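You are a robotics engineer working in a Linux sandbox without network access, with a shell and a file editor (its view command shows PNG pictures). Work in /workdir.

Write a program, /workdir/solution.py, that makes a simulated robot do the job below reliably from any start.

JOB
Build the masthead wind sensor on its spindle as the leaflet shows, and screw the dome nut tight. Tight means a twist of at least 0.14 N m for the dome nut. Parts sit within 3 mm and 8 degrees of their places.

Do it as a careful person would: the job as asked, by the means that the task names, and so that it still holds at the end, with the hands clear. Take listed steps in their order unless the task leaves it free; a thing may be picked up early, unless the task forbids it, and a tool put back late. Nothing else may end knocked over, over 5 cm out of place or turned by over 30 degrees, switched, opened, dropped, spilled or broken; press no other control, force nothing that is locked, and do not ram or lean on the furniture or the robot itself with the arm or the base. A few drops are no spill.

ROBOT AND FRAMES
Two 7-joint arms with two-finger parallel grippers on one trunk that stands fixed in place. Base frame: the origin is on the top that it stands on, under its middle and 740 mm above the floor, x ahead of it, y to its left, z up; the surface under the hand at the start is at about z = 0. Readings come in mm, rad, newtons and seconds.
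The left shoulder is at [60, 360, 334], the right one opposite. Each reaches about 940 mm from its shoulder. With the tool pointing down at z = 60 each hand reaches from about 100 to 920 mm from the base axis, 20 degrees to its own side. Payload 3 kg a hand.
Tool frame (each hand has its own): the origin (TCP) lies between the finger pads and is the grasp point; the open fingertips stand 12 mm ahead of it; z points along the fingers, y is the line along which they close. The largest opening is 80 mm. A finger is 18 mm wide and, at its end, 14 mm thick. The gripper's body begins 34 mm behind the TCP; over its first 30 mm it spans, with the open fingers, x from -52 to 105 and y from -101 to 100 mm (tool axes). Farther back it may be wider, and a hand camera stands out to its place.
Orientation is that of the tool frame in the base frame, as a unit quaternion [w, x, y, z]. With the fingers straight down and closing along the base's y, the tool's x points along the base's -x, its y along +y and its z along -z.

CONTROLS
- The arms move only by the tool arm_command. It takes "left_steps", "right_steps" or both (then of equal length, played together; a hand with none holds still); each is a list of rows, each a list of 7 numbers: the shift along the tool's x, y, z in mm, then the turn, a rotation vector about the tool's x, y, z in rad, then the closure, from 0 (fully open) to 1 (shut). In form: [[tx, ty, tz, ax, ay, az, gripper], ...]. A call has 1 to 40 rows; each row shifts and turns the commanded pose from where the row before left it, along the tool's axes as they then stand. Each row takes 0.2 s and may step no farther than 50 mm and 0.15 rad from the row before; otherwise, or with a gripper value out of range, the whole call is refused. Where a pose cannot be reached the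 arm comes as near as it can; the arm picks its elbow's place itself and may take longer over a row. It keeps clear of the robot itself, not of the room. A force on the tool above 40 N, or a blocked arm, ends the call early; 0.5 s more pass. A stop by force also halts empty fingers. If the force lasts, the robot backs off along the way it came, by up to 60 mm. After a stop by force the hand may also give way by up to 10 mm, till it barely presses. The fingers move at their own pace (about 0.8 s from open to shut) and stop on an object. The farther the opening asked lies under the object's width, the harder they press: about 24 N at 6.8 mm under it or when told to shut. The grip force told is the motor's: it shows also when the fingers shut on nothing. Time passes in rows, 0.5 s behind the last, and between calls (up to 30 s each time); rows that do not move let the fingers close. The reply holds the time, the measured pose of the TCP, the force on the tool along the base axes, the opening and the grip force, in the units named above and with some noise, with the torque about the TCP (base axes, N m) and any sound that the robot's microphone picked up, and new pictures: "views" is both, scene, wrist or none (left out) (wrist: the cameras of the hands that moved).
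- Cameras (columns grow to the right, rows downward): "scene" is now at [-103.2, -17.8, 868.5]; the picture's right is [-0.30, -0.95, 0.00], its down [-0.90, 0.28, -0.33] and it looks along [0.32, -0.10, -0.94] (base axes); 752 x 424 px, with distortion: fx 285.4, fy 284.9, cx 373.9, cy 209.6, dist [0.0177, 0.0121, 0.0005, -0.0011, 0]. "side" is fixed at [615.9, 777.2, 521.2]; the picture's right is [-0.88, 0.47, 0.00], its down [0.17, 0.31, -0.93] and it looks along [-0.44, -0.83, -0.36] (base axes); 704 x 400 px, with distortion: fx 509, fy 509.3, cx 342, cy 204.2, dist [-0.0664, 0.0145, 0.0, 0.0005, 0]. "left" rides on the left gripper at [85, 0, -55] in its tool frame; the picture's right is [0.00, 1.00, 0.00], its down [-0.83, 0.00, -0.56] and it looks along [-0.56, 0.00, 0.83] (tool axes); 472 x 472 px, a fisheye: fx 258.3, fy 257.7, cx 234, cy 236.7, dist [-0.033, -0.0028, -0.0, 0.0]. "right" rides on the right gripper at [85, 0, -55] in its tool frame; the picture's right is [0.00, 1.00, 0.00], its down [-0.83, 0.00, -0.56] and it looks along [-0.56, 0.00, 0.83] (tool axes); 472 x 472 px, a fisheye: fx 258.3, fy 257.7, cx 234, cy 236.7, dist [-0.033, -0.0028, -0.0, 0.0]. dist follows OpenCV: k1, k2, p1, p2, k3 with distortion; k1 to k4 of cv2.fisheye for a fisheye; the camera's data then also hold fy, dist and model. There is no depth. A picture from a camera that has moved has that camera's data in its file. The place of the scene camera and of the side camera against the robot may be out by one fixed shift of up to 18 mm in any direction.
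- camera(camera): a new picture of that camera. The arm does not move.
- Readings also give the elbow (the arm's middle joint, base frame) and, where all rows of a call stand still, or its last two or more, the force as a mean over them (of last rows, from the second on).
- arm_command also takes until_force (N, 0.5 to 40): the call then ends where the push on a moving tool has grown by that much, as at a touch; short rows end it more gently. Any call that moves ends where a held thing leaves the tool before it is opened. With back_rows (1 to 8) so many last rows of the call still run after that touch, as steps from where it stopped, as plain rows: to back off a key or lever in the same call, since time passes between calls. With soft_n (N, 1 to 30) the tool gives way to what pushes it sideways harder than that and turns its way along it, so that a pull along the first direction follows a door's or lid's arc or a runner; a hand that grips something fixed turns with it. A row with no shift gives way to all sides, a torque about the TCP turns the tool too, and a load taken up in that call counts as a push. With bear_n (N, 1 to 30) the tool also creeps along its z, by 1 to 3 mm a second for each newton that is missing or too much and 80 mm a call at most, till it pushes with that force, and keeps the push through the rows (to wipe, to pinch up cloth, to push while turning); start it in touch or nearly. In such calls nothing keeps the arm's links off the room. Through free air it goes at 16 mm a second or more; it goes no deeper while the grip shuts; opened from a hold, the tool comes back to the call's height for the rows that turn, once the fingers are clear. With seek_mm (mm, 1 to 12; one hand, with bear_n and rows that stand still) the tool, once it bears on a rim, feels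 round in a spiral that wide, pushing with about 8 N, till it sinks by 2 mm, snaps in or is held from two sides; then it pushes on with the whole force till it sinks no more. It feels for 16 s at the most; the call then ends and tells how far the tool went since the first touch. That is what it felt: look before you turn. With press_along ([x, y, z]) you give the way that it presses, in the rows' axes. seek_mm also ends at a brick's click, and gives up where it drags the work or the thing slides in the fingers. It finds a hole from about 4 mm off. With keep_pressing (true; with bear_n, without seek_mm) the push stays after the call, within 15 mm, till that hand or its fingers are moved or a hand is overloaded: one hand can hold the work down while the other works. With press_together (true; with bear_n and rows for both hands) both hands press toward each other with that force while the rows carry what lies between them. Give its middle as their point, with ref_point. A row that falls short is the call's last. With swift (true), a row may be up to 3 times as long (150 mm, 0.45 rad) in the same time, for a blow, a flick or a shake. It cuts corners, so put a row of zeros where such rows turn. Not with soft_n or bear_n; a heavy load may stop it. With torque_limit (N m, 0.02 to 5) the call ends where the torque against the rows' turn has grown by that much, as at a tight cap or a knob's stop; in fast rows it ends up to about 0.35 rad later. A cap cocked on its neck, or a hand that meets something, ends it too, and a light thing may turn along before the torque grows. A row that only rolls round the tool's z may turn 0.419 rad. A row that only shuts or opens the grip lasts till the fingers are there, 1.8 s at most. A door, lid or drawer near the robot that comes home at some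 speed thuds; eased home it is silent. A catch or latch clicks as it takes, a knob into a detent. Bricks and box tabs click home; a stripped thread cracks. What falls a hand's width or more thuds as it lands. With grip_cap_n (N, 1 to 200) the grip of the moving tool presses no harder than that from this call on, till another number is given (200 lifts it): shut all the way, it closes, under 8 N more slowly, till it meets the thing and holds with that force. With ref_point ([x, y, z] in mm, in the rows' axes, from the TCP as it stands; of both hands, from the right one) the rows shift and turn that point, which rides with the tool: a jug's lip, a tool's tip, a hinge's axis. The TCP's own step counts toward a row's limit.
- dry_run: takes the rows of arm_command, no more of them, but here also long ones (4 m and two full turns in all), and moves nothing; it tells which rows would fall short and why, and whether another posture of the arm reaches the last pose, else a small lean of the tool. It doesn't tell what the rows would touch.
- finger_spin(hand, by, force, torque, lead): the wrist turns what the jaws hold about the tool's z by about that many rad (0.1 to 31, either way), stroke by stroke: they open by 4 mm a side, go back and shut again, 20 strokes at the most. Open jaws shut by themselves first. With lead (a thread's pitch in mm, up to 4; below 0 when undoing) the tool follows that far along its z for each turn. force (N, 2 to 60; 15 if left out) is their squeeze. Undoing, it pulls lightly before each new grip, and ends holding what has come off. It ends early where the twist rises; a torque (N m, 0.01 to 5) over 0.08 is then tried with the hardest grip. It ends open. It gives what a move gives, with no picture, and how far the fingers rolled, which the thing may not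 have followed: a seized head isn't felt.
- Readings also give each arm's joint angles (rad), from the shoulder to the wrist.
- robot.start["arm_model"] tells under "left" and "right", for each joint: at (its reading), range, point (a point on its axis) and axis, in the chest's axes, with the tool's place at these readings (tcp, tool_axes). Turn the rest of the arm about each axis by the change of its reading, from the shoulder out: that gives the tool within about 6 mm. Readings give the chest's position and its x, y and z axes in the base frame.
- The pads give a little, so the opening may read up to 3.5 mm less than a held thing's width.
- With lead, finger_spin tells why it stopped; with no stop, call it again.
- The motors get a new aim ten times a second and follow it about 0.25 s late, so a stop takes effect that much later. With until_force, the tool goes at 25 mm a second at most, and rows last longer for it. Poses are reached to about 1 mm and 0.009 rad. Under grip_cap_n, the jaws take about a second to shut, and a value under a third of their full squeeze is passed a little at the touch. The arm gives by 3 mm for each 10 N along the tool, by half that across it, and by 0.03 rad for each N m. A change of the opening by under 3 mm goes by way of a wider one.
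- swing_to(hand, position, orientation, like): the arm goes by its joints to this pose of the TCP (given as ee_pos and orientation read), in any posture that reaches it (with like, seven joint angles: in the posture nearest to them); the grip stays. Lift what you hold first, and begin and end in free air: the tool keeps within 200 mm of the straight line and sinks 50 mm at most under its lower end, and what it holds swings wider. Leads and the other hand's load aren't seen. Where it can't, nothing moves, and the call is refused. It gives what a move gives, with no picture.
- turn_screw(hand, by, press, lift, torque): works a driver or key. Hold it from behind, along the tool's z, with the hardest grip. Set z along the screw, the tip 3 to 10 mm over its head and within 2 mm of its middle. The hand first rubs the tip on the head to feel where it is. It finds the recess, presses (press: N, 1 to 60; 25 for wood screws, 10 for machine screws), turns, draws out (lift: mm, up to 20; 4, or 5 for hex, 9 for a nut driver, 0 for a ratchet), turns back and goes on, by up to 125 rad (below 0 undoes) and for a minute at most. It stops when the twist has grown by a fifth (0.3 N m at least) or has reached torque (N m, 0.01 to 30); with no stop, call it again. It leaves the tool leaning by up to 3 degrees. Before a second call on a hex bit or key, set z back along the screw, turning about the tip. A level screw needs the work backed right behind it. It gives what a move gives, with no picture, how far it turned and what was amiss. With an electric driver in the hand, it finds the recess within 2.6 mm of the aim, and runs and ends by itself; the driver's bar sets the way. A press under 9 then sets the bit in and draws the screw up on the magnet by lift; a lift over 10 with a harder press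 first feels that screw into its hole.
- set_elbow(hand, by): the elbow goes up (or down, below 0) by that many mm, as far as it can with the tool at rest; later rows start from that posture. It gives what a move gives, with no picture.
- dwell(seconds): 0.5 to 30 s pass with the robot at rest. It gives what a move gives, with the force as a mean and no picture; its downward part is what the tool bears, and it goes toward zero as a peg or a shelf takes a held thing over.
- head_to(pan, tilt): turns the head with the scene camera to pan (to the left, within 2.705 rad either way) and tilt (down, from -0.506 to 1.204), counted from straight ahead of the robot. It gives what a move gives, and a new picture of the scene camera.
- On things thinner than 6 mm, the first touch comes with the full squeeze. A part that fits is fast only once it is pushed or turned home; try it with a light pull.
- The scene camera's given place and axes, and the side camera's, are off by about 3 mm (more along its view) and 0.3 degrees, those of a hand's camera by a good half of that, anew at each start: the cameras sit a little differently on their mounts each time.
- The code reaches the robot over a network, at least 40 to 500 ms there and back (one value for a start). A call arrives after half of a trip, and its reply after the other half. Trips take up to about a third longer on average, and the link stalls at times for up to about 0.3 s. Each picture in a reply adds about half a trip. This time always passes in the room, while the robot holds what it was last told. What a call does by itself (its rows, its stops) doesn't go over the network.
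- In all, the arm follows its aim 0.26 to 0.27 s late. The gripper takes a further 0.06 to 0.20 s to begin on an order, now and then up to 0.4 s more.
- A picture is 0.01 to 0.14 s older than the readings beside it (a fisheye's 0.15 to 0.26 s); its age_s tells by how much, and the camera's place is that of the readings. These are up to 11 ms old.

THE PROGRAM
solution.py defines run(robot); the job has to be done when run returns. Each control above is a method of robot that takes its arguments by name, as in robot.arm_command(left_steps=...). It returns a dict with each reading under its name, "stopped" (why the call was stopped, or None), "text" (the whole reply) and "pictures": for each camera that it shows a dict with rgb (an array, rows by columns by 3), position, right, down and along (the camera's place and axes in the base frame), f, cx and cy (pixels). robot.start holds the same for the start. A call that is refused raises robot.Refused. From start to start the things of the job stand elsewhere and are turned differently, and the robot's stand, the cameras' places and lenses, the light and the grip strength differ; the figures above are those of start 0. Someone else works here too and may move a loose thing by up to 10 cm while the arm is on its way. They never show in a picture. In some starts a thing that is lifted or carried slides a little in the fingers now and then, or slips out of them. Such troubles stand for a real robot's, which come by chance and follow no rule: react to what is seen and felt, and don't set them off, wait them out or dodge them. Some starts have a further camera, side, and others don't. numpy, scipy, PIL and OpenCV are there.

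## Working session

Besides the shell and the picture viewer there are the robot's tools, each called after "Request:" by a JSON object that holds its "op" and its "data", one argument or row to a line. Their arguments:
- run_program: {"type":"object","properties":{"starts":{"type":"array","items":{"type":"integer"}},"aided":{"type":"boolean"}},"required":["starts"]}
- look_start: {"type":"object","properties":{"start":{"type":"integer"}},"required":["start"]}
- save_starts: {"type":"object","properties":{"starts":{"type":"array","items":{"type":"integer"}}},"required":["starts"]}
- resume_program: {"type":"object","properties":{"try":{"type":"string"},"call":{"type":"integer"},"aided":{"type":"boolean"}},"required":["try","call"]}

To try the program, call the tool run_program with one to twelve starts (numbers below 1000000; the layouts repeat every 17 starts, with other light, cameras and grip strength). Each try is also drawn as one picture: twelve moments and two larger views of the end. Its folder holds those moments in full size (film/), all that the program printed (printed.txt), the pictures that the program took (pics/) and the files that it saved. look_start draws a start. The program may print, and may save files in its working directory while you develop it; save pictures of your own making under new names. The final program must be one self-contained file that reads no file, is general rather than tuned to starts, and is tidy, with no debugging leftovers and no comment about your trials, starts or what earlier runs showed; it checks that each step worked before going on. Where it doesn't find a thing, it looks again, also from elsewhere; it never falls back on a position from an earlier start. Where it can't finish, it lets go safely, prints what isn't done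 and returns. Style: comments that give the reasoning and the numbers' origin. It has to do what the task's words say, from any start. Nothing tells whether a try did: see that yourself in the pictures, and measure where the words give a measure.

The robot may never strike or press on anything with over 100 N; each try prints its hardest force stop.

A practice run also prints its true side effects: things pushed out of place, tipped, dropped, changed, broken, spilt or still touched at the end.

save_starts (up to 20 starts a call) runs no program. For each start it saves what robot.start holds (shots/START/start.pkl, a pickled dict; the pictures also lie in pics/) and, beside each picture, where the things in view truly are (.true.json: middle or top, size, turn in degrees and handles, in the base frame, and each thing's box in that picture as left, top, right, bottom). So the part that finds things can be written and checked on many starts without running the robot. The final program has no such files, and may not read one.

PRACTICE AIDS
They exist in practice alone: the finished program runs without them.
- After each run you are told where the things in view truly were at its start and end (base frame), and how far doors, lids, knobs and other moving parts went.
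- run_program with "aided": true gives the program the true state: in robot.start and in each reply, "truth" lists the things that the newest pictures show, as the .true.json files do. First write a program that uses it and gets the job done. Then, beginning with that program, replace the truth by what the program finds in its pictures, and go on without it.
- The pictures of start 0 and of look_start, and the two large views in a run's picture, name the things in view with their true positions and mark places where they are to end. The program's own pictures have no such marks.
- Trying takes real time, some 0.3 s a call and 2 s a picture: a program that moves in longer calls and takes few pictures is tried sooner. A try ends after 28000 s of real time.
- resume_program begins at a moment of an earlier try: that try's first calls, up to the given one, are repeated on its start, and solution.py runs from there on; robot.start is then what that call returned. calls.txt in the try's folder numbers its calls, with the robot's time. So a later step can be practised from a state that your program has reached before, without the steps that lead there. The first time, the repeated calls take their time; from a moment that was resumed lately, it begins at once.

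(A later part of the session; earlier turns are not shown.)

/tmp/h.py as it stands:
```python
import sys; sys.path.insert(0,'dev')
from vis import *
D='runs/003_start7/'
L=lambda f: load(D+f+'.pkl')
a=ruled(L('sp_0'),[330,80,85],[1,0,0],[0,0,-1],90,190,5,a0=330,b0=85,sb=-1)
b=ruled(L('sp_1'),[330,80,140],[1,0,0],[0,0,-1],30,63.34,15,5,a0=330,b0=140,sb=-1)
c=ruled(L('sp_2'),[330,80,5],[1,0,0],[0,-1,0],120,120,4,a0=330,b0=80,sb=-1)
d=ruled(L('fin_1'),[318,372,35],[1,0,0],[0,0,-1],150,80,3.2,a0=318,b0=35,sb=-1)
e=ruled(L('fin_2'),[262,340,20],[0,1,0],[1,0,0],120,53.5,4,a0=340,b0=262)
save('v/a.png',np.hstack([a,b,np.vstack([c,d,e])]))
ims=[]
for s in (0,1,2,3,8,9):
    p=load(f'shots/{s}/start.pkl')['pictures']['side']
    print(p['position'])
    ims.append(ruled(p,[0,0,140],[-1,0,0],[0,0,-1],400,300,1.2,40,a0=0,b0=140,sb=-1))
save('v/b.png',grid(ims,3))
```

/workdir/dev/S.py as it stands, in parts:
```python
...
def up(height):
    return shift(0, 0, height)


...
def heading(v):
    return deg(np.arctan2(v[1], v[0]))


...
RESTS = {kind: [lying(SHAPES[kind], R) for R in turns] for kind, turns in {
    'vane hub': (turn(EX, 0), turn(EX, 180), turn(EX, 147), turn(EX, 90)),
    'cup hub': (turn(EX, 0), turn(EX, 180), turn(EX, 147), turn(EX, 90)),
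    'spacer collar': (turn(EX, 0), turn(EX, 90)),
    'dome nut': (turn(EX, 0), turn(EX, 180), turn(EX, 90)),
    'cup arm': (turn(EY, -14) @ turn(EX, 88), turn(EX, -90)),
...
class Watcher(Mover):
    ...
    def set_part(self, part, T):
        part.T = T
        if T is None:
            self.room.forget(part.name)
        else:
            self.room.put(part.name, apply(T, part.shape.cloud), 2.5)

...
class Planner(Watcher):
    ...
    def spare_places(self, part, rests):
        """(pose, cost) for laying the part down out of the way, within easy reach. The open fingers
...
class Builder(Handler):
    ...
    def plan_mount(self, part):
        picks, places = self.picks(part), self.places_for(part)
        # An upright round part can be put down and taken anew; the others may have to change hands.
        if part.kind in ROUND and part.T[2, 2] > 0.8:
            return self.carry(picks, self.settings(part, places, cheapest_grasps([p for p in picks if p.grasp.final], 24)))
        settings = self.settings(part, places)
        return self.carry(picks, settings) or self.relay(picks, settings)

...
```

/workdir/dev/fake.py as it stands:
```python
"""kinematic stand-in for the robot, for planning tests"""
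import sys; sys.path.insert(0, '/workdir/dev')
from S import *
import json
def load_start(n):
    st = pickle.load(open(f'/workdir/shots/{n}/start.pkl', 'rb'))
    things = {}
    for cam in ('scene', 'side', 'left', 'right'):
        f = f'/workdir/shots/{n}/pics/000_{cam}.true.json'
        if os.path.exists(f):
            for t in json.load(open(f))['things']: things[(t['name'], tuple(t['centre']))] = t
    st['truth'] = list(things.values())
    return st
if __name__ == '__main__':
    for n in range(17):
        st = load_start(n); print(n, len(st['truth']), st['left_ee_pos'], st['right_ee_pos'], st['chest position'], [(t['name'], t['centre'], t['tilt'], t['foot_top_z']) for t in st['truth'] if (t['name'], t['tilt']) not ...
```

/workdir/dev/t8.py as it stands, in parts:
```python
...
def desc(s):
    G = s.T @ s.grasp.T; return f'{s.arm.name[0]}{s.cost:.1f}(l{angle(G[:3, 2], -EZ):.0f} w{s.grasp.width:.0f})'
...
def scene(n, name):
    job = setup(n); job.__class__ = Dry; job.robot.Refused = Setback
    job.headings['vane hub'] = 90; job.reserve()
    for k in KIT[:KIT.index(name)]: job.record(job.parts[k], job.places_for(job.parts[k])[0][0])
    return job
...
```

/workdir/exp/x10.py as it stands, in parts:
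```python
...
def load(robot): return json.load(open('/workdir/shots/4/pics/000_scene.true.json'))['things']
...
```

```bash
cd /workdir; cat src/g_carry.py
```

```text
# ---------------------------------------------------------------------------------------------
# Taking parts up, passing them from hand to hand, and laying them down
# ---------------------------------------------------------------------------------------------
GUARD = 8.          # N: ends a move that should meet nothing, far above the force's noise of 0.5 N
BAR = 10.           # mm: what is held narrower than this is held by flat sides
SEEN = 0.4          # the edge score of a thing in a close picture: 0.55 and more if it is there, under 0.3 if not


def squared(held):
    """Flat pads turn a bar square to themselves and take it into their middle."""
    face = max((s * held[:3, k] for k in range(3) for s in (1, -1)), key=lambda v: v[1])
    held = swivel(face, EY) @ held
    return shift(0, -apply(held, (0, 0, 3.6))[1], 0) @ held


class Handler(Planner):
    def reach(self, arm, q, T):
        if not self.travel(arm, q, T):
            raise Setback(f'no free way for the {arm.name} arm')

    def back_out(self, arm):
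        self.glide(arm, arm.exit, step=15)
        arm.exit = None

    def shut_on(self, arm, part, T, grasp):
        """Close the fingers on the part, which is at pose T, and check that they have it."""
        self.grip(arm, 0)
        print('shut', arm.name, part.name, arm.opening, grasp.width, grasp.skew)  #D
        # The pads give by up to 3.5 mm. Shutting at a slant, they may catch the thick part next to the bar.
        if not grasp.width - 3.5 < arm.opening < grasp.width + (10 if grasp.skew else 2):
            self.grip(arm, grasp.opening)
            raise Setback(f'the fingers did not close on the {part.name} as planned')
        arm.part, arm.held, arm.width = part, squared(inv(arm.T) @ T) if grasp.width < BAR else inv(arm.T) @ T, arm.opening
        self.set_part(part, None)

    def let_go(self, arm):
        part, arm.part = arm.part, None
        self.set_part(part, arm.T @ arm.held)
        part.sure = False
        self.grip(arm, arm.width + 2 * PLAY)

    def measure_held(self, arm, views):
        """Fit the held part anew; returns by how much it was off (mm, degrees). The pads keep it
        in the middle, but it can slide along them and pivot between them."""
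        shape, T, blockers, axes = arm.part.shape, arm.T @ arm.held, self.blockers(), arm.T[:3, :3]
        sigma = (3, 0.01, 3, 0.01, 8, 0.01) if arm.width < BAR else (3, 1, 3, 3, 8, 3)
        found, score = fit(shape, T, views, sigma, COARSE + FINE, blockers, axes=axes)
        if score < 0.6 or apart(T, found, shape.mid)[0] > 2:
            slid = [arm.T @ shift(x, 0, z) @ turn(EY, a) @ arm.held for a in (0, 15, -15, 35, -35) for x, z in ((0, 0), (6, 0), (-6, 0), (0, 6))]
            other, its_score = best_fit(shape, slid, views, sigma, blockers, axes=axes)
            if evidence(shape, other, views, blockers) > 1.1 * evidence(shape, found, views, blockers):
                found, score = other, its_score
        print('held', arm.part.name, len(views), diff(inv(arm.T) @ found, arm.held), round(score, 2)); snap(self, 'held', views, [(shape, found)])  #D
        if score < SEEN:
            raise Setback(f'the {arm.part.name} is not seen in the hand')
        arm.held = inv(arm.T) @ found
        return apart(T, found, shape.mid)

    def take(self, part, pick):
        arm, grasp = pick.arm, pick.grasp
        self.park(arm.other)
        self.grip(arm, grasp.opening)
        self.reach(arm, pick.q, pick.away @ pick.T @ grasp.T)
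        # The part may have been moved since it was last seen; and only from here is it seen exactly.
        part.sure, views = False, self.pictures(arm)
        T, score = fit(part.shape, part.T, views, (4, 4, 0.5, 2, 2, 6), COARSE + FINE, self.blockers(part))
        print('hover', part.name, arm.name, diff(T, part.T), round(score, 2)); snap(self, 'hover', views, [(part.shape, T)])  #D
        if score < SEEN + 0.05 or apart(T, part.T, part.shape.mid)[0] > 5:
            raise Setback(f'the {part.name} is not where it was')
        self.set_part(part, T)
        # The fit mustn't take the fingertips into the bench.
        goal = up(max(0, (pick.T @ grasp.T)[2, 3] - (T @ grasp.T)[2, 3])) @ T @ grasp.T
        arm.exit = pick.away @ goal
        self.glide(arm, arm.exit)
        self.move(arm, goal, step=5, until_force=6)
        if apart(arm.T, goal)[0] > 2.5:
            arm.shunned.append(pick.q)
            raise Setback(f'the hand was held up on its way to the {part.name}')
        self.shut_on(arm, part, about(goal[:3, 3], turn(EZ, grasp.skew)) @ T, grasp)

    def hand_over(self, part, station, standoff, grasp):
        giver, taker = station.arm, station.arm.other
        self.reach(giver, station.q, station.T @ station.grasp.T)
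        self.grip(taker, grasp.opening)
        self.room.put(part.name, apply(giver.T @ giver.held, part.shape.cloud), 10)
        self.reach(taker, standoff, station.T @ grasp.T @ up(-STANDOFF))
        taker.exit = taker.aim
        self.glide(taker, giver.T @ giver.held @ grasp.T @ up(-45), until_force=GUARD)
        self.measure_held(giver, self.pictures(giver, taker))
        # If it has slid, the hands may no longer fit together as planned, but at another slant.
        options = sorted((g for g in grasps_of(part.kind) if g.final and g.width == grasp.width and apart(g.T, grasp.T)[1] < 25),
                         key=lambda g: sum(apart(g.T, grasp.T)))
        grasp = next((g for g in options if hands_fit(station.grasp._replace(T=inv(giver.held)), g, 1.)), None)
        if grasp is None:
            raise Setback(f'the {part.name} sits too badly in the fingers to be passed on')
        self.glide(taker, giver.T @ giver.held @ grasp.T @ up(-35), until_force=GUARD)
        if not self.move(taker, giver.T @ giver.held @ grasp.T, step=5, until_force=4):
            raise Setback('the hands met on their way to each other')
        self.feel(giver)
        self.shut_on(taker, part, giver.T @ giver.held, grasp)
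        giver.part, giver.exit, taker.exit = None, giver.aim @ up(-STANDOFF), None
        self.grip(giver, giver.width + 2 * PLAY)
        self.back_out(giver)

    def fetch(self, part, plan):
        """Bring the part into the hand and the grasp in which it is to be set down."""
        self.take(part, plan.pick)
        self.back_out(plan.pick.arm)
        if plan.meeting:
            self.hand_over(part, *plan.meeting, plan.setting.grasp)

    def set_down(self, setting):
        arm, part = setting.arm, setting.arm.part
        self.park(arm.other)
        self.reach(arm, setting.q, setting.away @ setting.T @ setting.grasp.T)
        arm.exit = arm.aim
        lowest = apply(arm.aim @ arm.held, part.shape.corners)[:, 2].min()
        self.move(arm, up(-lowest - 2) @ arm.aim, step=5, until_force=3)
        self.let_go(arm)
        self.back_out(arm)

    def lay_down(self, arm):
        """Free the hand on open bench: in the way the part usually lies, or else as it hangs."""
        part, grasp = arm.part, Grasp(inv(arm.held), arm.width, 0., False)
        self.room.forget(part.name)
        rests = [(rest, k / 2) for k, rest in enumerate(RESTS[part.kind]) if (part.kind, k) != ('tail fin', 0)]
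        rests.append((lying(part.shape, pose((DOWN @ arm.held)[:3, :3])), 2))
        for height in (0, 8):       # where it has slid, the fingertips may stand out farther beyond it
            settings = self.stations(part, [grasp], self.spare_places(part, [(up(height) @ T, c) for T, c in rests]), HOVER, arms=[arm])
            for setting in filter(self.works, settings[:10]):
                return self.set_down(setting)
        raise Setback(f'no place to lay the {part.name} down')

    def shove(self, part, start, push):
        arm, tool = start.arm, start.T @ start.grasp.T
        self.park(arm.other)
        self.grip(arm, 2 * PLAY)
        self.reach(arm, start.q, start.away @ tool)
        arm.exit, part.sure = arm.aim, False
        self.move(arm, tool, step=5, until_force=5)
        if apart(arm.T, tool)[0] > 2.5:
            arm.shunned.append(start.q)
            raise Setback(f'the fingers did not get behind the {part.name}')
        self.move(arm, push @ tool, step=5, until_force=8)
        self.set_part(part, shift(*(arm.T - tool)[:2, 3], 0) @ part.T)
        arm.exit = start.away @ arm.aim
        self.back_out(arm)

    def locate(self, part):
        """Look for the part round where it was last known, and then over the whole bench."""
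        if part.T is not None:
            self.set_part(part, laid_flat(part.kind, part.T) if part.middle[2] > 45 else part.T)
        if part.T is None or not self.inspect(part):
            self.search(self.loose_parts())
            if part.T is None or not self.inspect(part):
                raise Setback(f'the {part.name} is not to be found')
        return True
```

```bash
cd /workdir; sed -n 1,260p src/h_job.py
```

```text
# ---------------------------------------------------------------------------------------------
# The job. The leaflet's order is that of KIT. Seen from above it has the fin to the robot's left,
# the nose to its right, and one cup arm toward it.
# ---------------------------------------------------------------------------------------------
# Heights of the round parts' undersides; the nut's when it is screwed down on the cup hub's boss.
SEATS = {'vane hub': HOUSING_TOP, 'spacer collar': HOUSING_TOP + HUB_HEIGHT,
         'cup hub': HOUSING_TOP + HUB_HEIGHT + COLLAR_HEIGHT, 'dome nut': 136.5}
THREAD = 8.5            # mm over its seat, 3 mm under the spindle's top, the nut meets its thread
NUT_HOLD = 18.5         # the TCP over its underside: the fingertips then just clear the cups
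PITCH = 1.25            # mm that the nut sinks in a turn
NUT_OPENING = 46.       # 5 mm beside the nut; opened much wider, the fingers would brush the cups
TWIST = 0.33            # N m in one reading, which has a noise of 0.03: well beyond the job's 0.14
ENOUGH = 0.17           # N m as the mean of ten readings, whose noise is 0.01
HUB_OF = {'nose weight': 'vane hub', 'tail fin': 'vane hub', 'cup arm': 'cup hub'}


def socket_pose(hub, k):
    """The pose of an arm in socket k, on its hub. The peg bottoms with the bar 1 mm over the deck."""
    return turn(EZ, 360 * k / SOCKETS[hub.kind]) @ shift(SOCKET_RADIUS, 0, HUB_DECK + 1)


def nearest(poses, T):
    return min(poses, key=lambda other: apart(other, T))


def cheapest_grasps(stations, count):
    return list({id(s.grasp): s.grasp for s in stations}.values())[:count]


class Builder(Handler):
    def __init__(self, robot):
        super().__init__(robot)
        self.headings = {'vane hub': 90, 'cup hub': 180}        # of the fin, and of one cup arm
        self.twist = None                                       # with which the nut was tightened

    # -- where things go ----------------------------------------------------------------------
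    def seat_of(self, kind, yaw):
        return shift(*self.base[:2, 3], SEATS[kind]) @ turn(EZ, yaw)

    def arms_on(self, hub):
        return [p for p in self.parts.values() if p.mounted and p.hub is hub]

    def free_sockets(self, part):
        hub = self.parts[HUB_OF[part.kind]]
        return [hub.T @ socket_pose(hub, k) for k in set(range(SOCKETS[hub.kind])) - {p.socket for p in self.arms_on(hub)}]

    def seats_for(self, part):
        """The poses in which the part counts as mounted. A round part does at any heading."""
        return self.free_sockets(part) if part.kind in HUB_OF else [self.seat_of(part.kind, 0 if part.T is None else heading(part.T[:3, 0]))]

    def places_for(self, part):
        """The (pose, cost) in which the part may be mounted."""
        if part.kind in SOCKETS:
            return [(self.seat_of(part.kind, self.headings[part.kind] + a), 0) for a in range(0, 360, 360 // SOCKETS[part.kind])]
        if part.kind in ROUND:
            return [(up(THREAD * (part.kind == 'dome nut')) @ self.seat_of(part.kind, a), 0) for a in range(0, 360, 40)]
        free = self.free_sockets(part)
        if part.kind == 'nose weight':
            free = [max(free, key=lambda T: abs(wrap(heading(T[:3, 0]) - self.headings['vane hub'])))]
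        return [(T, 0) for T in free]

    def on_spindle(self, part):
        return part.T is not None and part.T[2, 3] > HOUSING_TOP - 5 and norm((part.T - self.base)[:2, 3]) < 30

    def settings(self, part, places, grasps=None, arms=None):
        """The ways to come straight down to these places, from where the part is 25 mm clear of the spindle's top."""
        rise = SPINDLE_TOP + 25 - apply(places[0][0], part.shape.corners)[:, 2].min()
        grasps = [g for g in grasps_of(part.kind) if g.final] if grasps is None else grasps
        return self.stations(part, grasps, places, rise, HUB_OF.get(part.kind), arms)

    def picks(self, part):
        lie = [(part.T, 0)]
        return self.settings(part, lie) if self.on_spindle(part) else self.stations(part, grasps_of(part.kind), lie)

    def plan_mount(self, part):
        picks, places = self.picks(part), self.places_for(part)
        # An upright round part can be put down and taken anew; the others may have to change hands.
        if part.kind in ROUND and part.T[2, 2] > 0.8:
            return self.carry(picks, self.settings(part, places, cheapest_grasps([p for p in picks if p.grasp.final], 24)))
        settings = self.settings(part, places)
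        return self.carry(picks, settings) or self.relay(picks, settings)

    def plan_aside(self, part):
        """A plan to move the part to open bench: if possible to lie there in its usual way, even if it must change hands for that."""
        picks, rests = self.picks(part), RESTS[part.kind][part.kind == 'tail fin':]     # the fin doesn't go back into its rack
        if not picks:
            return None
        held, usual = cheapest_grasps(picks, 8), self.spare_places(part, [(rests[0], 0)])
        others = [(rest, 0) for rest in rests[1:]] + [(lying(part.shape, pose(part.T[:3, :3])), 1)]
        return (self.carry(picks, self.stations(part, held, usual, HOVER))
                or self.relay(picks, self.stations(part, [g for g in grasps_of(part.kind) if g.final], usual, HOVER))
                or self.carry(picks, self.stations(part, held, self.spare_places(part, others), HOVER)))

    def hemmed_in(self, part):
        """Whether the arms that are mounted before this part will bar the hands' way to it."""
        earlier = KIT[:KIT.index(part.name)]
        if 'nose weight' not in earlier or norm(part.middle - self.base[:3, 3]) > 280:
            return False
        self.room.put('rotors', np.vstack([points for hub, points in self.reserved.items() if hub in earlier]), 4)
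        free = any(self.works(pick) for pick in self.picks(part)[:10] if pick.cost < 4)
        self.room.forget('rotors')
        return not free

    def choose_heading(self):
        """The vane turns freely. It is built as the leaflet has it, unless no hand could bring the
        long fin from its rack into a socket on that side."""
        hub, nose, fin = (self.parts[name] for name in KIT[:3])
        lie, wish = (hub.T, nose.T), self.headings['vane hub']
        for off in (0, -20, 20, -40, 40, -70, 70, 180, -110, 110, 0):
            self.headings['vane hub'] = wish + off
            for part in (hub, nose):
                self.record(part, self.places_for(part)[0][0])
            plan = self.plan_mount(fin)
            for part, T in zip((hub, nose), lie):
                part.mounted = False
                self.set_part(part, T)
            if plan:
                break

    def reserve(self):
        """The vane is reckoned to turn by 15 degrees while it is built, the cup wheel by any angle."""
        vane = [(kind, self.headings['vane hub'] + a + off) for kind, a in (('nose weight', 180), ('tail fin', 0)) for off in (-15, 0, 15)]
        for hub, arms in (('vane hub', vane), ('cup hub', [('cup arm', a) for a in range(0, 360, 30)])):
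            self.reserved[hub] = np.vstack([apply(self.seat_of(hub, a) @ socket_pose(self.parts[hub], 0), SHAPES[kind].cloud[::2]) for kind, a in arms])

    def record(self, part, T):
        """Note the part as mounted at pose T."""
        part.mounted = True
        self.set_part(part, T)
        if part.kind in HUB_OF:
            hub = part.hub = self.parts[HUB_OF[part.kind]]
            part.seated = inv(hub.T) @ T
            part.socket = min(range(SOCKETS[hub.kind]), key=lambda k: apart(socket_pose(hub, k), part.seated)[0])

    def set_rotor(self, hub, T):
        self.set_part(hub, T)
        for part in self.arms_on(hub):
            self.set_part(part, T @ part.seated)

    # -- measuring on the spindle -------------------------------------------------------------
    def measure_rotors(self, views):
        """The hubs turn freely, at any touch. Each is fitted together with the arms that it carries."""
        held = [(a.part.shape, a.T @ a.held) for a in self.arms if a.part]
        for hub in (self.parts[kind] for kind in SOCKETS if self.parts[kind].mounted):
            arms, yaw, sigma = self.arms_on(hub), heading(hub.T[:3, 0]), (0.3, 0.3, 0.5, 0.3, 0.3, 5)
            shape = Shape(*hub.shape.solids, *[solid.moved(p.seated) for p in arms for solid in p.shape.solids])
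            shape.mid, blockers = hub.shape.mid, self.blockers(hub, *arms) + held
            T, score = fit(shape, self.seat_of(hub.kind, yaw), views, sigma, COARSE + FINE, blockers)
            if score < 0.55 or not arms:
                turns = np.arange(0, 360, 4) if arms else np.arange(0, 360 / SOCKETS[hub.kind], 10)     # the fin's tip moves far
                turned, better = best_fit(shape, [self.seat_of(hub.kind, yaw + a) for a in turns], views, sigma, blockers, COARSE[1:])
                if better > score + 0.03:
                    T, score = turned, better
            print('rotor', hub.name, diff(T, hub.T), round(heading(T[:3, 0]), 1), round(score, 2))  #D
            if score > SEEN:
                self.set_rotor(hub, T)

    def review(self, part, views):
        """Look for the part in its place. Seen there it is `sure`; seated within the job's 3 mm and 8 degrees, it is mounted."""
        part.mounted = False
        places = self.seats_for(part)
        T, score = best_fit(part.shape, [up(h) @ place for place in places for h in (0, 5, 10)], views, (1, 1, 3, 4, 4, 4), self.blockers(part))
        off, turned = min(apart(T, place) for place in places)
        print('placed', part.name, diff(T, nearest(places, T)), round(score, 2)); snap(self, 'placed', views, [(part.shape, T)])  #D
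        part.sure = score > SEEN
        if part.sure:
            self.set_part(part, T)
            if off < 2.5 and turned < 8:        # half a millimetre is left for the measurement
                self.record(part, T)

    def side_views(self, kind):
        """Two pictures of the spindle, at the height of that round part."""
        point = self.seat_of(kind, 0)[:3, 3] + 15 * EZ
        return self.close_ups(point, (28, 15), ('spindle', *(p.name for p in self.parts.values() if self.on_spindle(p))))

    def look_over(self, part):
        views = self.side_views(HUB_OF.get(part.kind, part.kind))
        self.measure_rotors(views)
        self.review(part, views)

    # -- mounting -----------------------------------------------------------------------------
    def approach(self, setting):
        """Hold the part over its place. The other hand's camera goes where it sees the part's foot
        past the working hand, at right angles to that hand's own camera; a bar is best seen from its side.
        False if the arm has come into a posture from which it can't go straight down."""
        worker, part, T = setting.arm, setting.arm.part, setting.away @ setting.T
        point, tool = T[:3, 3], T @ setting.grasp.T
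        keys, own = apply(T, part.shape.cloud[norm(part.shape.cloud, axis=1) < 25][::4]), (tool @ CAMERA)[:3, 3] - point

        def rate(a, e, d, r):
            eye = (eye_pose(point, a, e, d, r) @ CAMERA)[:3, 3]
            return (4 * hand_hides(tool, worker.opening, eye, keys, 2).mean() + 3 * (1 - np.sin(rad(angle(eye - point, own))))
                    + d / 80 + abs(e - 25) / 40 + 2 * (part.kind in HUB_OF) * abs(unit(eye - point) @ T[:3, 0]))
        worker.exit = None
        self.park(worker.other)
        self.reach(worker, setting.q, tool)
        path = self.stroke(worker, worker.q, setting.T @ setting.grasp.T)
        if path is None:
            worker.shunned.append(setting.q)
            return False
        worker.claim = np.vstack([path[::max(1, len(path) // 3)], path[-1]])
        self.room.put(part.name, np.vstack([apply(G, part.shape.cloud) for G in np.linspace(T, setting.T, 4)]), 10)
        found = self.vantage(worker.other, point, rate, (160, 210, 270, 340), ('spindle', part.name))
        self.room.forget(part.name)
        worker.claim = None
        if not found:
            raise Setback('no place to watch from')
        return True

    def replan(self, arm):
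        """Approach by another way, which suits the part as it now sits in the fingers."""
        for _ in range(3):
            ways = self.settings(arm.part, self.places_for(arm.part), [Grasp(inv(arm.held), arm.width, 0., True)], [arm])
            setting = next(filter(self.works, ways[:10]), None)
            print('replanned', setting is not None)  #D
            if setting is None:
                break
            if self.approach(setting):
                return setting
        raise Setback(f'the {arm.part.name} cannot be mounted as it is held now')

    def lower(self, arm, place):
        """Lower the held part until it bears. If that is on a rim, it feels round for the way in. True if it gets there."""
        def height():
            return (arm.T @ arm.held)[2, 3] - place[2, 3]
        # Over 5 N a bar begins to pivot in the fingers; a bore rubs on the spindle with as much.
        push = 5 if arm.part.kind in (*HUB_OF, 'dome nut') else 12
        self.move(arm, up(-3) @ place @ inv(arm.held), step=4, until_force=push - 1)
        print('down', arm.part.name, diff(arm.T @ arm.held, place), arm.force)  #D
        touch = height()
        if touch > 2:
            self.command(arm, [[0.] * 6 + [arm.closure]] * 4, bear_n=push, seek_mm=3, press_along=(-arm.T[2, :3]).tolist())
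            arm.aim = arm.T
            if 2 < height() < touch - 2:        # it is in, but one such call goes only so far
                self.move(arm, up(-3 - height()) @ arm.aim, step=4, until_force=push - 1)
            print('sought', arm.part.name, diff(arm.T @ arm.held, place), arm.force)  #D
        return height() < 2.5

    def insert(self, part, setting):
        """Line the held part up over its place in both hands' pictures, and lower it into that place.
        It is measured well above it: lower down, black on black leaves no edges to go by."""
        arm = setting.arm
        if not self.approach(setting):
            setting = self.replan(arm)
        for _ in range(4):
            views, place = self.pictures(arm, arm.other), setting.T
            self.measure_held(arm, views)
            if part.kind in HUB_OF:
                self.measure_rotors(views)
                place = nearest(self.free_sockets(part), place)
            tool = place @ inv(arm.held)
            if part.kind == 'dome nut' and (angle(tool[:3, 2], -EZ) > 5 or norm((tool - place)[:2, 3]) > 2):
                raise Setback('the dome nut sits askew in the fingers')
            off, turned = apart(tool, setting.T @ setting.grasp.T)
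            if off > 4 or turned > 7:       # it has slid, or the hub has turned: the way that was checked no longer holds
                setting = self.replan(arm)
                continue
            arm.exit = setting.away @ tool
            self.glide(arm, arm.exit, until_force=GUARD)
            if self.lower(arm, place):
```

```bash
cd /workdir; sed -n 261,505p src/h_job.py
```

```text
                return
            self.glide(arm, up(arm.exit[2, 3] - arm.aim[2, 3]) @ arm.aim, step=8)
        raise Setback(f'the {part.name} does not go into its place')

    def release(self, arm, part):
        """Let go, and check the part and its neighbours on the hub: the next ring will lock them in."""
        self.let_go(arm)
        self.back_out(arm)
        views = self.pictures(arm, arm.other)
        self.measure_rotors(views)
        for p in [part] + [p for p in self.parts.values() if p.mounted and part.kind in HUB_OF and HUB_OF.get(p.kind) == HUB_OF[part.kind]]:
            self.review(p, views)
            p.sure = p.mounted      # else it gets a closer look before it is touched

    def plan_turn(self, part):
        """How the open fingers, astride a mounted arm, can turn the arms away from a part that lies
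        below them: the station, and the tool's poses from there on. None if that gains no room.
        The hubs rub on each other through the collar, so they mostly turn together."""
        arms, axis = [p for p in self.parts.values() if p.mounted and p.hub], self.base[:3, 3]
        if not arms:
            return None
        spot = part.middle + 30 * unit((part.middle - axis) * (1, 1, 0))       # where a hand would be, leaning away from the mast
        points = np.vstack([apply(p.T, p.shape.cloud) for p in arms])
        room = {a: min(130, norm((apply(about(axis, turn(EZ, a)), points) - spot)[:, :2], axis=1).min()) - abs(a) / 8 for a in range(-150, 151, 15)}
        turns = [a for a in sorted(room, key=room.get, reverse=True) if room[a] > room[0] + 10]
        forks = sorted(((pick, p.hub) for p in arms for pick in self.picks(p)), key=lambda fork: fork[0].cost)[:30] if turns else []
        for a in turns:
            for pick, hub in forks:
                way = [about(axis, turn(EZ, b)) @ pick.T @ pick.grasp.T for b in np.linspace(0, a, abs(a) // 15 + 1)]
                out = [shift(*pick.away[:3, 3] * share) @ way[-1] for share in (0.3, 0.6, 1)]
                if (self.room.hand_gap(np.array(way + out), pick.grasp.opening, (hub.name, *(p.name for p in self.arms_on(hub)))).min() > 0
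                        and self.stroke(pick.arm, pick.q, *way, *out) is not None):
                    return pick, way
        return None

    def turn_rotors(self, pick, way):
        arm, hubs, swept = pick.arm, [self.parts[kind] for kind in SOCKETS if self.parts[kind].mounted], []
        self.park(arm.other)
        self.grip(arm, pick.grasp.opening)
        self.reach(arm, pick.q, pick.away @ way[0])
        for last, tool in zip([way[0], *way], way):
            arm.exit = pick.away @ tool
            self.glide(arm, tool, step=6, until_force=4)
            for hub in hubs:
                self.set_rotor(hub, tool @ inv(last) @ hub.T)
                swept += [apply(p.T, p.shape.cloud[::3]) for p in self.arms_on(hub)]
        self.back_out(arm)
        self.room.put('swept', np.vstack(swept), 6)     # until they are seen, the arms may be anywhere along the way
        try:
            self.measure_rotors(self.side_views('cup hub'))
        finally:
            self.room.forget('swept')

    def make_way(self, part):
        """The part can't be mounted from where it lies: move it, or what bars the way to it."""
        mover, plan = part, self.plan_aside(part)
        near = [p for p in self.loose_parts() if p is not part and p.T is not None and norm(p.middle - part.middle) < 130]
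        for other in sorted(near, key=lambda p: norm(p.middle - part.middle)) if plan is None else ():
            self.room.forget(other.name)
            bars = self.plan_aside(part) is not None
            self.set_part(other, other.T)
            mover, plan = other, self.plan_aside(other) if bars else None
            if plan:
                break
        if plan:
            self.fetch(mover, plan)
            return self.set_down(plan.setting)
        plan = self.plan_turn(part)
        if plan:
            return self.turn_rotors(*plan)
        plan = self.plan_shove(part) if part.kind != 'tail fin' or part.middle[2] < 25 else None      # not in its rack
        if plan is None:
            part.sure = False
            raise Setback(f'no hand gets at the {part.name}')
        self.shove(part, *plan)

    def clear(self, part):
        """One step toward having the part where it can be taken up in its turn. True once it is."""
        if not part.sure:
            self.locate(part)
        if not self.hemmed_in(part):
            return True
        self.make_way(part)
        return False

    def take_in_place(self, part):
        pick = next(filter(self.works, self.picks(part)[:10]), None)
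        if pick is None:
            part.sure = False
            raise Setback(f'no hand gets at the {part.name}')
        self.take(part, pick)
        return pick.arm

    def press_home(self, part, place):
        """A peg that is let go too early jams aslant in its socket: set it upright and lower it again."""
        arm = self.take_in_place(part)
        self.move(arm, up((arm.T @ arm.held)[2, 3] - place[2, 3]) @ place @ inv(arm.held), spin=0.05, until_force=GUARD)
        if not self.lower(arm, place):
            raise Setback(f'the {part.name} does not go into its place')
        self.let_go(arm)
        self.back_out(arm)

    def mount(self, part):
        """One step toward mounting the part. True once it is mounted."""
        if not part.sure and (part.T is None or self.on_spindle(part)):
            self.look_over(part)
            if part.mounted:
                return True
        if not part.sure:
            self.locate(part)
        if self.on_spindle(part):
            if part.kind == 'dome nut':
                return True
            self.press_home(part, nearest(self.seats_for(part), part.T))
            return False
        plan = self.plan_mount(part)
        if plan is None:
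            self.make_way(part)
            return False
        print('plan', part.name, plan.pick.arm.name, round(plan.pick.cost, 1), plan.setting.arm.name, round(plan.setting.cost, 1))  #D
        self.fetch(part, plan)
        self.insert(part, plan.setting)
        if part.kind != 'dome nut':
            self.release(plan.setting.arm, part)
        return part.mounted or part.kind == 'dome nut'

    # -- the nut ------------------------------------------------------------------------------
    def run_down(self, arm):
        """Spin the nut until it binds. After each turn the hand is set square on the spindle again."""
        for _ in range(10):     # it takes 6 turns
            reply = self.note(self.robot.finger_spin(hand=arm.name, by=6.3, force=15, torque=0.2, lead=PITCH), arm)
            show(self, arm, 'spin'); print(reply['fingers rolled'], truth_of(self, 'dome nut'), truth_of(self, 'cup hub'), truth_of(self, 'vane hub'))  #D
            arm.closure = 1 - max(arm.opening, NUT_OPENING) / 80
            square = shift(*self.base[:2, 3], max(arm.T[2, 3], SEATS['dome nut'] + NUT_HOLD + 1)) @ turn(EZ, heading(-arm.T[:3, 0])) @ DOWN
            arm.exit = up(HOVER) @ square
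            self.glide(arm, square)
            if reply['stopped'] and 'force' not in reply['stopped']:       # a jolt says nothing of the thread
                break

    def tighten(self, arm):
        """Turn on by feel, with the hardest grip, and return the twist that was reached. It stays near
        0.2 N m for some degrees and then climbs steeply, unless the fingers are too weak and slip."""
        for _ in range(3):
            if self.stroke(arm, arm.q, arm.aim @ turn(EZ, 30)) is None:
                self.glide(arm, arm.aim @ turn(EZ, -60))
            self.grip(arm, 0)
            twists = []
            while len(twists) < 20 and max(twists, default=0) < TWIST:
                self.move(arm, arm.aim @ turn(EZ, 1.5))
                twists.append(abs(arm.torque[2]))
            print('twists', np.round(twists, 2), truth_of(self, 'dome nut'), truth_of(self, 'cup hub'), truth_of(self, 'vane hub'))  #D
            self.grip(arm, NUT_OPENING)
            if twists[-1] >= TWIST:
                return twists[-1]
        if np.mean(twists[-10:]) < ENOUGH:
            raise Setback('the dome nut does not get tight')
        return np.mean(twists[-10:])

    def fasten(self, nut):
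        """One step toward having the nut screwed down and tight. True once it is."""
        if not self.mount(nut):
            return False
        arm = next((a for a in self.arms if a.part is nut), None) or self.take_in_place(nut)
        self.robot.last and checkpoint(self, 'nut_on')  #D
        self.park(arm.other)
        arm.part, nut.mounted, nut.sure = None, False, False
        self.set_part(nut, up(THREAD / 2) @ self.seat_of(nut.kind, 0))
        self.run_down(arm)
        twist = self.tighten(arm)
        self.robot.last and checkpoint(self, 'tight')  #D
        self.back_out(arm)
        self.look_over(nut)
        if nut.mounted:
            self.twist = twist
        return nut.mounted

    # -- the whole job ------------------------------------------------------------------------
    def recover(self):
        """Get both hands out of tight places, and free them. What is stuck fast is left where it is."""
        for arm in sorted(self.arms, key=lambda a: a.part is not None):
            arm.claim = None
            if arm.exit is not None:
                if arm.part and not self.move(arm, arm.exit, step=8, until_force=2 * GUARD):
                    self.let_go(arm)
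                if arm.part is None:
                    self.grip(arm, max(arm.opening, min(arm.width, 80 * (1 - arm.closure)) + 2 * PLAY))
                    self.glide(arm, arm.exit, step=8, until_force=2 * GUARD)
                arm.exit = None
        for arm in self.arms:
            if arm.part:
                self.lay_down(arm)

    def persist(self, step, *args, tries=14):
        """Repeat the step until it returns true. After a setback, things are put in order first."""
        for _ in range(tries):
            try:
                self.recover()
                if step(*args):
                    return True
            except (Setback, self.robot.Refused) as setback:
                print(f'Setback: {setback}.')
        return False

    def prepare(self):
        """Make sure of every part, and move those that the half-built sensor would bar the way to.
        What fails here isn't final: with fewer things on the bench it may still work in the part's turn."""
        for part in self.parts.values():
            self.persist(lambda: part.sure or self.locate(part), tries=2)
        if self.parts['tail fin'].sure:
            self.choose_heading()
        self.reserve()
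        for part in self.parts.values():
            if part.T is not None:
                self.persist(self.clear, part, tries=5)
        self.robot.last and (checkpoint(self, 'prepared'), flush('prepared'))  #D

    def assemble(self):
        """Always the first part that is loose: one that was mounted may have been knocked out again."""
        for _ in range(2 * len(KIT)):
            part = self.loose_parts()[0]
            if part.kind == 'dome nut':
                return self.persist(self.fasten, part)
            if not self.persist(self.mount, part):
                break
            self.robot.last and (checkpoint(self, part.name.replace(' ', '')), flush(part.name.replace(' ', '')))  #D
        return False

    def withdraw(self):
        for arm in self.arms:
            self.park(arm)
        return True


def run(robot):
    builder = Builder(robot)
    try:
        if builder.persist(builder.survey, tries=3):
            builder.robot.last and checkpoint(builder, 'survey')  #D
            builder.prepare()
            builder.assemble()
    finally:
        clear = builder.persist(builder.withdraw, tries=4)
    undone = ([f'mounting the {p.name}' for p in builder.loose_parts()]
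              + ['tightening the dome nut'] * (builder.twist is None) + ['taking the hands away'] * (not clear))
    print('Not done: ' + ', '.join(undone) if undone else f'The sensor is built; the dome nut is tight at {builder.twist:.2f} N m.')
```

```bash
cd /workdir/dev; cat t8.py t14.py t4.py; ls *.pkl
```

```text
"""offline: every kind x rest at random places; simulate the mount loop"""
import sys; sys.path.insert(0, '/workdir/dev')
from t4 import *
import io, contextlib
def desc(s):
    G = s.T @ s.grasp.T; return f'{s.arm.name[0]}{s.cost:.1f}(l{angle(G[:3, 2], -EZ):.0f} w{s.grasp.width:.0f})'
class Dry(Builder):
    def fetch(s, part, plan): s.cur = part; s.story.append(('' if part is s.target else part.name + ':') + desc(plan.pick) + ('>' if plan.meeting else '-') + desc(plan.setting))
    def set_down(s, setting): s.set_part(s.cur, setting.T); s.story[-1] += ' aside'
    def shove(s, part, start, push): s.set_part(part, shift(*push[:3, 3] * 0.8) @ part.T); s.story.append('shove ' + desc(start))
    def turn_rotors(s, pick, way):
        for hub in SOCKETS:
            if s.parts[hub].mounted: s.set_rotor(s.parts[hub], way[-1] @ inv(way[0]) @ s.parts[hub].T)
        s.story.append(f'turn {apart(way[0], way[-1])[1]:.0f} ' + desc(pick))
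    def insert(s, part, setting): s.record(part, setting.T)
    def release(s, arm, part): pass
    def locate(s, part): part.sure = True; return True
    def recover(s): pass
def scene(n, name):
    job = setup(n); job.__class__ = Dry; job.robot.Refused = Setback
    job.headings['vane hub'] = 90; job.reserve()
    for k in KIT[:KIT.index(name)]: job.record(job.parts[k], job.places_for(job.parts[k])[0][0])
    return job
def trial(job, part, tries=6):
    job.story, job.target = [], part; out = io.StringIO(); t0 = time.process_time()
    with contextlib.redirect_stdout(out): ok = job.persist(job.mount, part, tries=tries)
    return ok, ' | '.join(job.story) + ' ' + ' '.join(sorted({l for l in out.getvalue().splitlines() if l.startswith('Setback')})) + f' [{time.process_time() - t0:.0f}s]'
def drop(job, part, k, rng, near):
    while True:
        xy = job.base[:2, 3] + rng.uniform(-near, near, 2) if near else rng.uniform((150, -400), (560, 400))
        T = shift(*xy, 0) @ turn(EZ, rng.uniform(0, 360)) @ RESTS[part.kind][k]
        if (np.abs(xy - job.base[:2, 3]) < (42, 50)).all(): T = up(5) @ T
        P = apply(T, part.shape.cloud); pts, m, tree = job.room.cloud((part.name,))
        rel = P - job.base[:3, 3]; hit = (np.abs(rel[:, :2]) < (42, 50)).all(1) & (rel[:, 2] < 4.5)
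        if cKDTree(pts[pts[:, 2] > 5.5]).query(P)[0].min() > 2 and not hit.any() and norm(rel[:, :2], axis=1).min() > 20 and xy[0] > 130 and xy[0] < 560:
            L = apply(inv(job.fixtures[0][1]), P)
            if not ((L[:, 0] > 0) & (np.abs(L[:, 1]) < 210)).any(): return T
if __name__ == '__main__':
    seed, count, near = map(int, sys.argv[1:4]); rng = np.random.default_rng(seed)
    names = sys.argv[4:] or ['vane hub', 'nose weight', 'tail fin', 'spacer collar', 'cup hub', 'cup arm 3', 'dome nut']
    for it in range(count):
        for name in names:
            kind = name.rstrip(' 123')
            for k in range(kind == 'tail fin', len(RESTS[kind])):
                n = int(rng.integers(17)); job = scene(n, name); part = job.parts[name]
                job.set_part(part, drop(job, part, k, rng, near)); at = part.middle[:2].round(); rel = (part.middle - job.base[:3, 3])[:2].round()
                T0 = part.T; ok, story = trial(job, part, 8)
                print('ok  ' if ok else 'FAIL', f'L{n:<2d} {name:13s} rest{k} at {at} rel {rel}', story, flush=True)
                if not ok: pickle.dump((n, name, T0), open(f'/workdir/dev/fail_{seed}_{it}_{kind[:4]}{k}.pkl', 'wb'))
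from t8 import *
n, name, T0 = pickle.load(open(sys.argv[1], 'rb'))
job = scene(n, name); part = job.parts[name]; job.set_part(part, T0)
print(trial(job, part, 2)); print(part.T.round(2))
picks = job.picks(part)
lean = lambda g: round(float(np.sign(g.T[2, 0]) * angle(g.T[:3, 2], -EZ)))
print(collections.Counter((p.arm.name, lean(p.grasp), round(p.cost, 1)) for p in picks))
S = job.settings(part, job.places_for(part)); print(collections.Counter((p.arm.name, round(p.cost, 1)) for p in S))
fin = [g for g in grasps_of(part.kind) if g.final]
for l, g in {lean(p.grasp): p.grasp for p in picks}.items(): print(l, sum(hands_fit(g, t) for t in fin))
import sys; sys.path.insert(0, '/workdir/dev')
from fake import *
class R:
    def __init__(s, st): s.start = st
def setup(n):
    st = load_start(n); job = Builder(R(st)); truth_survey(job, st['truth'])
    base, fix, things = pickle.load(open('/workdir/dev/fix.pkl', 'rb'))[n]
    job.room.things.update(things); job.room.merged = {}; job.fixtures = list(zip([LEAFLET] + RACKS[::-1], fix))
    if n == 4: job.set_part(job.parts['nose weight'], unkeep('/workdir/runs/021_start38/insp_noseweight.pkl')['T'])
    for a in job.arms: a.q = REST.copy(); a.T = a.aim = a.fk(REST)[0]
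    return job
def why(job, part, grasps=None, place=None, rise=HOVER, top=8):
    place = part.T if place is None else place
    rows = []
    for g in grasps or grasps_of(part.kind):
        T = place @ g.T
        if T[2, 2] > -0.5: continue
        gaps = {}
        for name in job.room.things:
            if name == part.name: continue
            others = tuple(k for k in job.room.things if k != name)
            gaps[name] = min(job.room.hand_gap(up(h) @ T, g.opening, others, 8.)[0] for h in (0, rise / 2, rise))
        w = min(gaps, key=gaps.get); rows.append((gaps[w], w, T, g))
    rows.sort(key=lambda r: -r[0])
    print(part.name, len(rows), collections.Counter((r[1] if r[0] <= -2 else 'free') for r in rows))
    for gp, w, T, g in rows[:top]:
        s = f'  gap {gp:.1f} {w} z={T[:3,2].round(2)} x={T[:3,0].round(2)} final={g.final} w={g.width:.0f} skew={g.skew}'
        if gp > -2:
            for arm in job.arms:
                G = up(rise) @ T; seeds = np.vstack([arm.q, SEEDS])
                q, miss = arm.ik(np.repeat(G[None], len(seeds), 0), seeds, 28, 0.4); ok = miss < 2e-3
                if not ok.any(): s += f'\n      {arm.name}: no ik'; continue
                q = q[ok]; sl = arm.slack(q); ag = job.arm_gap(arm, q, True); k = np.argmax(np.minimum(sl * 25, ag))
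                s += f'\n      {arm.name}: q={q[k]} slack {sl[k]:.2f} armgap {ag[k]:.0f} stroke {job.stroke(arm, q[k], T) is not None} follow {arm.follow(q[k], [T]) is not None} ' + ' '.join(f'{a}={b}' for a, b in terms(job, arm, q[k]).items() if a == 'pair' or b < 12)
        print(s)
def terms(job, arm, q):
    C, r, n = arm.balls(q), arm.radius, arm.link_balls
    O = arm.other.balls(REST)[0]; D = norm(C[0][:, None] - O, axis=-1) - r[:, None] - arm.other.radius
    return dict(room_up=job.room.ball_gap(C[:, 2:8], r[2:8] + 6, (arm.name + ' foot',))[0].round(), room_low=job.room.ball_gap(C[:, 8:n], r[8:n] + 3)[0].round(),
                own=((norm(C[:, 12:, None] - C[:, None, :4], axis=-1) - r[12:, None] - r[:4]).min() - 10).round(), other=(D.min() - 15).round(), pair=tuple(map(int, np.unravel_index(D.argmin(), D.shape))))
if __name__ == '__main__':
    job = setup(int(sys.argv[1]))
    for n in sys.argv[2:]: why(job, job.parts[n])
fail_1_0_dome1.pkl
fail_2_3_dome1.pkl
fail_3_0_cup 1.pkl
fail_3_0_cup 2.pkl
fail_3_1_dome2.pkl
fail_3_1_tail2.pkl
fail_3_2_cup 3.pkl
fail_42_0_spac1.pkl
fail_42_1_dome1.pkl
fail_43_11_cup 0.pkl
fail_44_3_dome2.pkl
fix.pkl
```

```bash
cd /workdir; cat exp/common.py exp/x16.py exp/x17.py; cat dev/lg.sh; cat build.py
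```

```text
import contextlib, traceback, json
def resume(robot, path):
    return restore(Builder, robot, '/workdir/runs/' + path)
@contextlib.contextmanager
def logged():
    out = open('log.txt', 'w', buffering=1)
    try:
        with contextlib.redirect_stdout(out): yield
    except Exception:
        traceback.print_exc(file=out); print(traceback.format_exc()[-600:])
    out.close()
def peek(job, arm, point, az, el, d=(130, 160, 200), skip=('spindle',)):
    job.vantage(arm, point, lambda a, e, dd, r: (abs(wrap(a - az)) + 2 * abs(e - el) + dd / 3) / 20, d, skip)
    return job.pictures(arm)[0]
main, Plain = run, Builder
def run(robot):
    global Builder
    jobs = []
    class Builder(Plain):
        def __init__(s, r): Plain.__init__(s, r); jobs.append(s)
    with logged():
        try:
            main(Spy(robot))
        finally:
            flush('last'); checkpoint(jobs[0], 'end')
        job = jobs[0]
        print('truth', [(t['name'], t['centre'], t['yaw'], t['tilt']) for t in job.robot.truth or []])
        if os.environ.get('X') or os.getcwd().endswith(STRIP): strip_test(job)
    print('calls', job.robot.n, 'clock', job.robot.last['clock'], 'loose', [p.name for p in job.loose_parts()], 'twist', job.twist, os.getcwd()[-14:])
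STRIP = ('nothing',)
def strip_test(job):
    nut = job.parts['dome nut']
    if not nut.mounted: return
    pick = next(filter(job.works, job.picks(nut)[:10])); arm = pick.arm
    job.take(nut, pick); arm.part = None
    for k in range(40):
        job.move(arm, arm.aim @ turn(EZ, 1.5)); print('strip', k, arm.torque, job.robot.last.get('sound'), truth_of(job, 'dome nut'))
        if job.robot.last.get('sound') or abs(arm.torque[2]) > 1.5: break
    job.grip(arm, 50); job.back_out(arm)
def toss(job, part, arm, want=None):
    """let the held part fall on open bench, from a random leaning pose"""
    rng = job.random; job.park(arm.other); job.room.forget(part.name)
    spots = job.spare_places(part, [(np.eye(4), 0)])
    poses = []
    for T, c in spots * 12:
        R = turn(EZ, rng.uniform(0, 360)) @ turn(EX, rng.uniform(20, 65)) @ turn(EZ, rng.uniform(0, 360)) @ DOWN
        if want is not None and not want(R @ arm.held): continue
        for h in range(70, 170, 10):
            G = shift(*T[:2, 3], h) @ R
            if job.room.hand_gap(G, 60, floor=CRUISE)[0] > 8 and apply(G @ arm.held, part.shape.cloud)[:, 2].min() > CRUISE + 8:
                poses.append(G); break
    poses = np.array(poses)
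    assert job.go_to_best(arm, poses, poses[:, 2, 3] / 50)
    part.T, part.sure, arm.part = arm.T @ arm.held, False, None
    job.grip(arm, 60); job.robot.dwell(seconds=1.5)
    print('TOSSED', part.name, part.T.round(2)[:3].tolist())
def run(robot):
    with logged():
        job = resume(robot, '030_start66/ck_cuphub.pkl')
        for name in KIT[5:8]:
            part = job.parts[name]
            plan = job.plan_mount(part); job.fetch(part, plan)
            job.measure_held(plan.setting.arm, job.pictures(plan.setting.arm))
            toss(job, part, plan.setting.arm, lambda T: T[2, 1] < -0.7)
            print(job.persist(job.mount, part)); flush(name.replace(' ', '')); checkpoint(job, name.replace(' ', ''))
        print(job.assemble(), job.twist); job.withdraw(); flush('last')
#!/bin/bash
# short log: lg.sh run [pattern to drop]
grep -v "${2:-^rotor\|^held\|^hover\|^shut}" /workdir/runs/$1/log.txt | grep -v 'the force on the tool changed by as much\|^  File\|^    ' | sed 's/np.float64//g; s/array//g' | cut -c1-${3:-200}
#!/usr/bin/env python3
"""build.py final -> solution.py from src only; build.py exp/x.py -> src + harness + experiment; also writes dev/S.py"""
import sys, glob
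src = '\n'.join(open(f).read().rstrip('\n') + '\n\n' for f in sorted(glob.glob('/workdir/src/*.py'))).rstrip('\n') + '\n'
dev = src + '\n' + open('/workdir/dev/h.py').read()
open('/workdir/dev/S.py', 'w').write(dev)
if len(sys.argv) > 1:
    open('/workdir/solution.py', 'w').write(''.join(l for l in src.splitlines(True) if not l.rstrip().endswith('#D')) if sys.argv[1] == 'final' else dev + '\n' + ''.join(open(f).read() for f in sys.argv[1:]))
```

```bash
cd /workdir; python3 build.py; cd dev; cat > t15.py <<'E'
from t8 import *
n, name, T0 = pickle.load(open(sys.argv[1], 'rb'))
job = scene(n, name); part = job.parts[name]; job.set_part(part, T0)
sp = job.spare_places(part, [(RESTS[part.kind][2], 0)])
for T, c in sp:
    job.set_part(part, up(-3) @ T); t0 = time.process_time()
    plan = job.plan_mount(part)
    print(T[:2, 3].round(), round(heading(T[:3, 2])), round(c, 1), plan and (desc(plan.pick), desc(plan.setting)), round(time.process_time() - t0, 1), flush=True)
E
python3 t15.py fail_44_3_dome2.pkl
```

```text
[350. -51.] -90 0.8 None 9.5
[342. -56.] -30 0.8 None 5.0
[342. -64.] 30 0.8 ('l4.4(l48 w36)', 'r0.7(l0 w36)') 7.1
[350. -69.] 90 0.8 ('l2.2(l48 w36)', 'r0.7(l0 w36)') 6.0
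[358. -64.] 150 0.8 None 5.5
[358. -56.] -150 0.8 None 8.2
[ 350. -171.] -90 1.0 ('r1.6(l48 w36)', 'l1.3(l0 w36)') 7.0
[ 342. -176.] -30 1.0 ('l5.1(l48 w36)', 'r0.7(l0 w36)') 9.6
[ 342. -184.] 30 1.0 None 5.5
[ 350. -189.] 90 1.0 ('r2.4(l48 w36)', 'l1.3(l0 w36)') 9.0
[ 358. -184.] 150 1.0 ('r1.3(l48 w36)', 'l1.3(l0 w36)') 6.6
[ 358. -176.] -150 1.0 None 5.8
[ 410. -261.] -90 1.4 ('r1.4(l48 w36)', 'l1.3(l0 w36)') 7.0
[ 402. -266.] -30 1.4 ('l2.7(l48 w36)', 'r0.7(l0 w36)') 8.1
[ 402. -274.] 30 1.4 ('l3.0(l48 w36)', 'r0.7(l0 w36)') 8.0
[ 410. -279.] 90 1.4 ('r1.6(l48 w36)', 'l1.3(l0 w36)') 8.0
[ 418. -274.] 150 1.4 ('r1.3(l48 w36)', 'l1.3(l0 w36)') 5.9
[ 418. -266.] -150 1.4 ('r4.8(l32 w36)', 'l1.3(l0 w36)') 9.1
[ 530. -261.] -90 1.6 None 8.5
[ 522. -266.] -30 1.6 ('l5.8(l32 w36)', 'r0.7(l0 w36)') 12.0
[ 522. -274.] 30 1.6 ('r2.3(l48 w36)', 'l1.3(l0 w36)') 6.6
[ 530. -279.] 90 1.6 ('r1.4(l48 w36)', 'l1.3(l0 w36)') 8.0
[ 538. -274.] 150 1.6 ('r1.5(l48 w36)', 'l1.3(l0 w36)') 10.5
[ 538. -266.] -150 1.6 None 10.4
```

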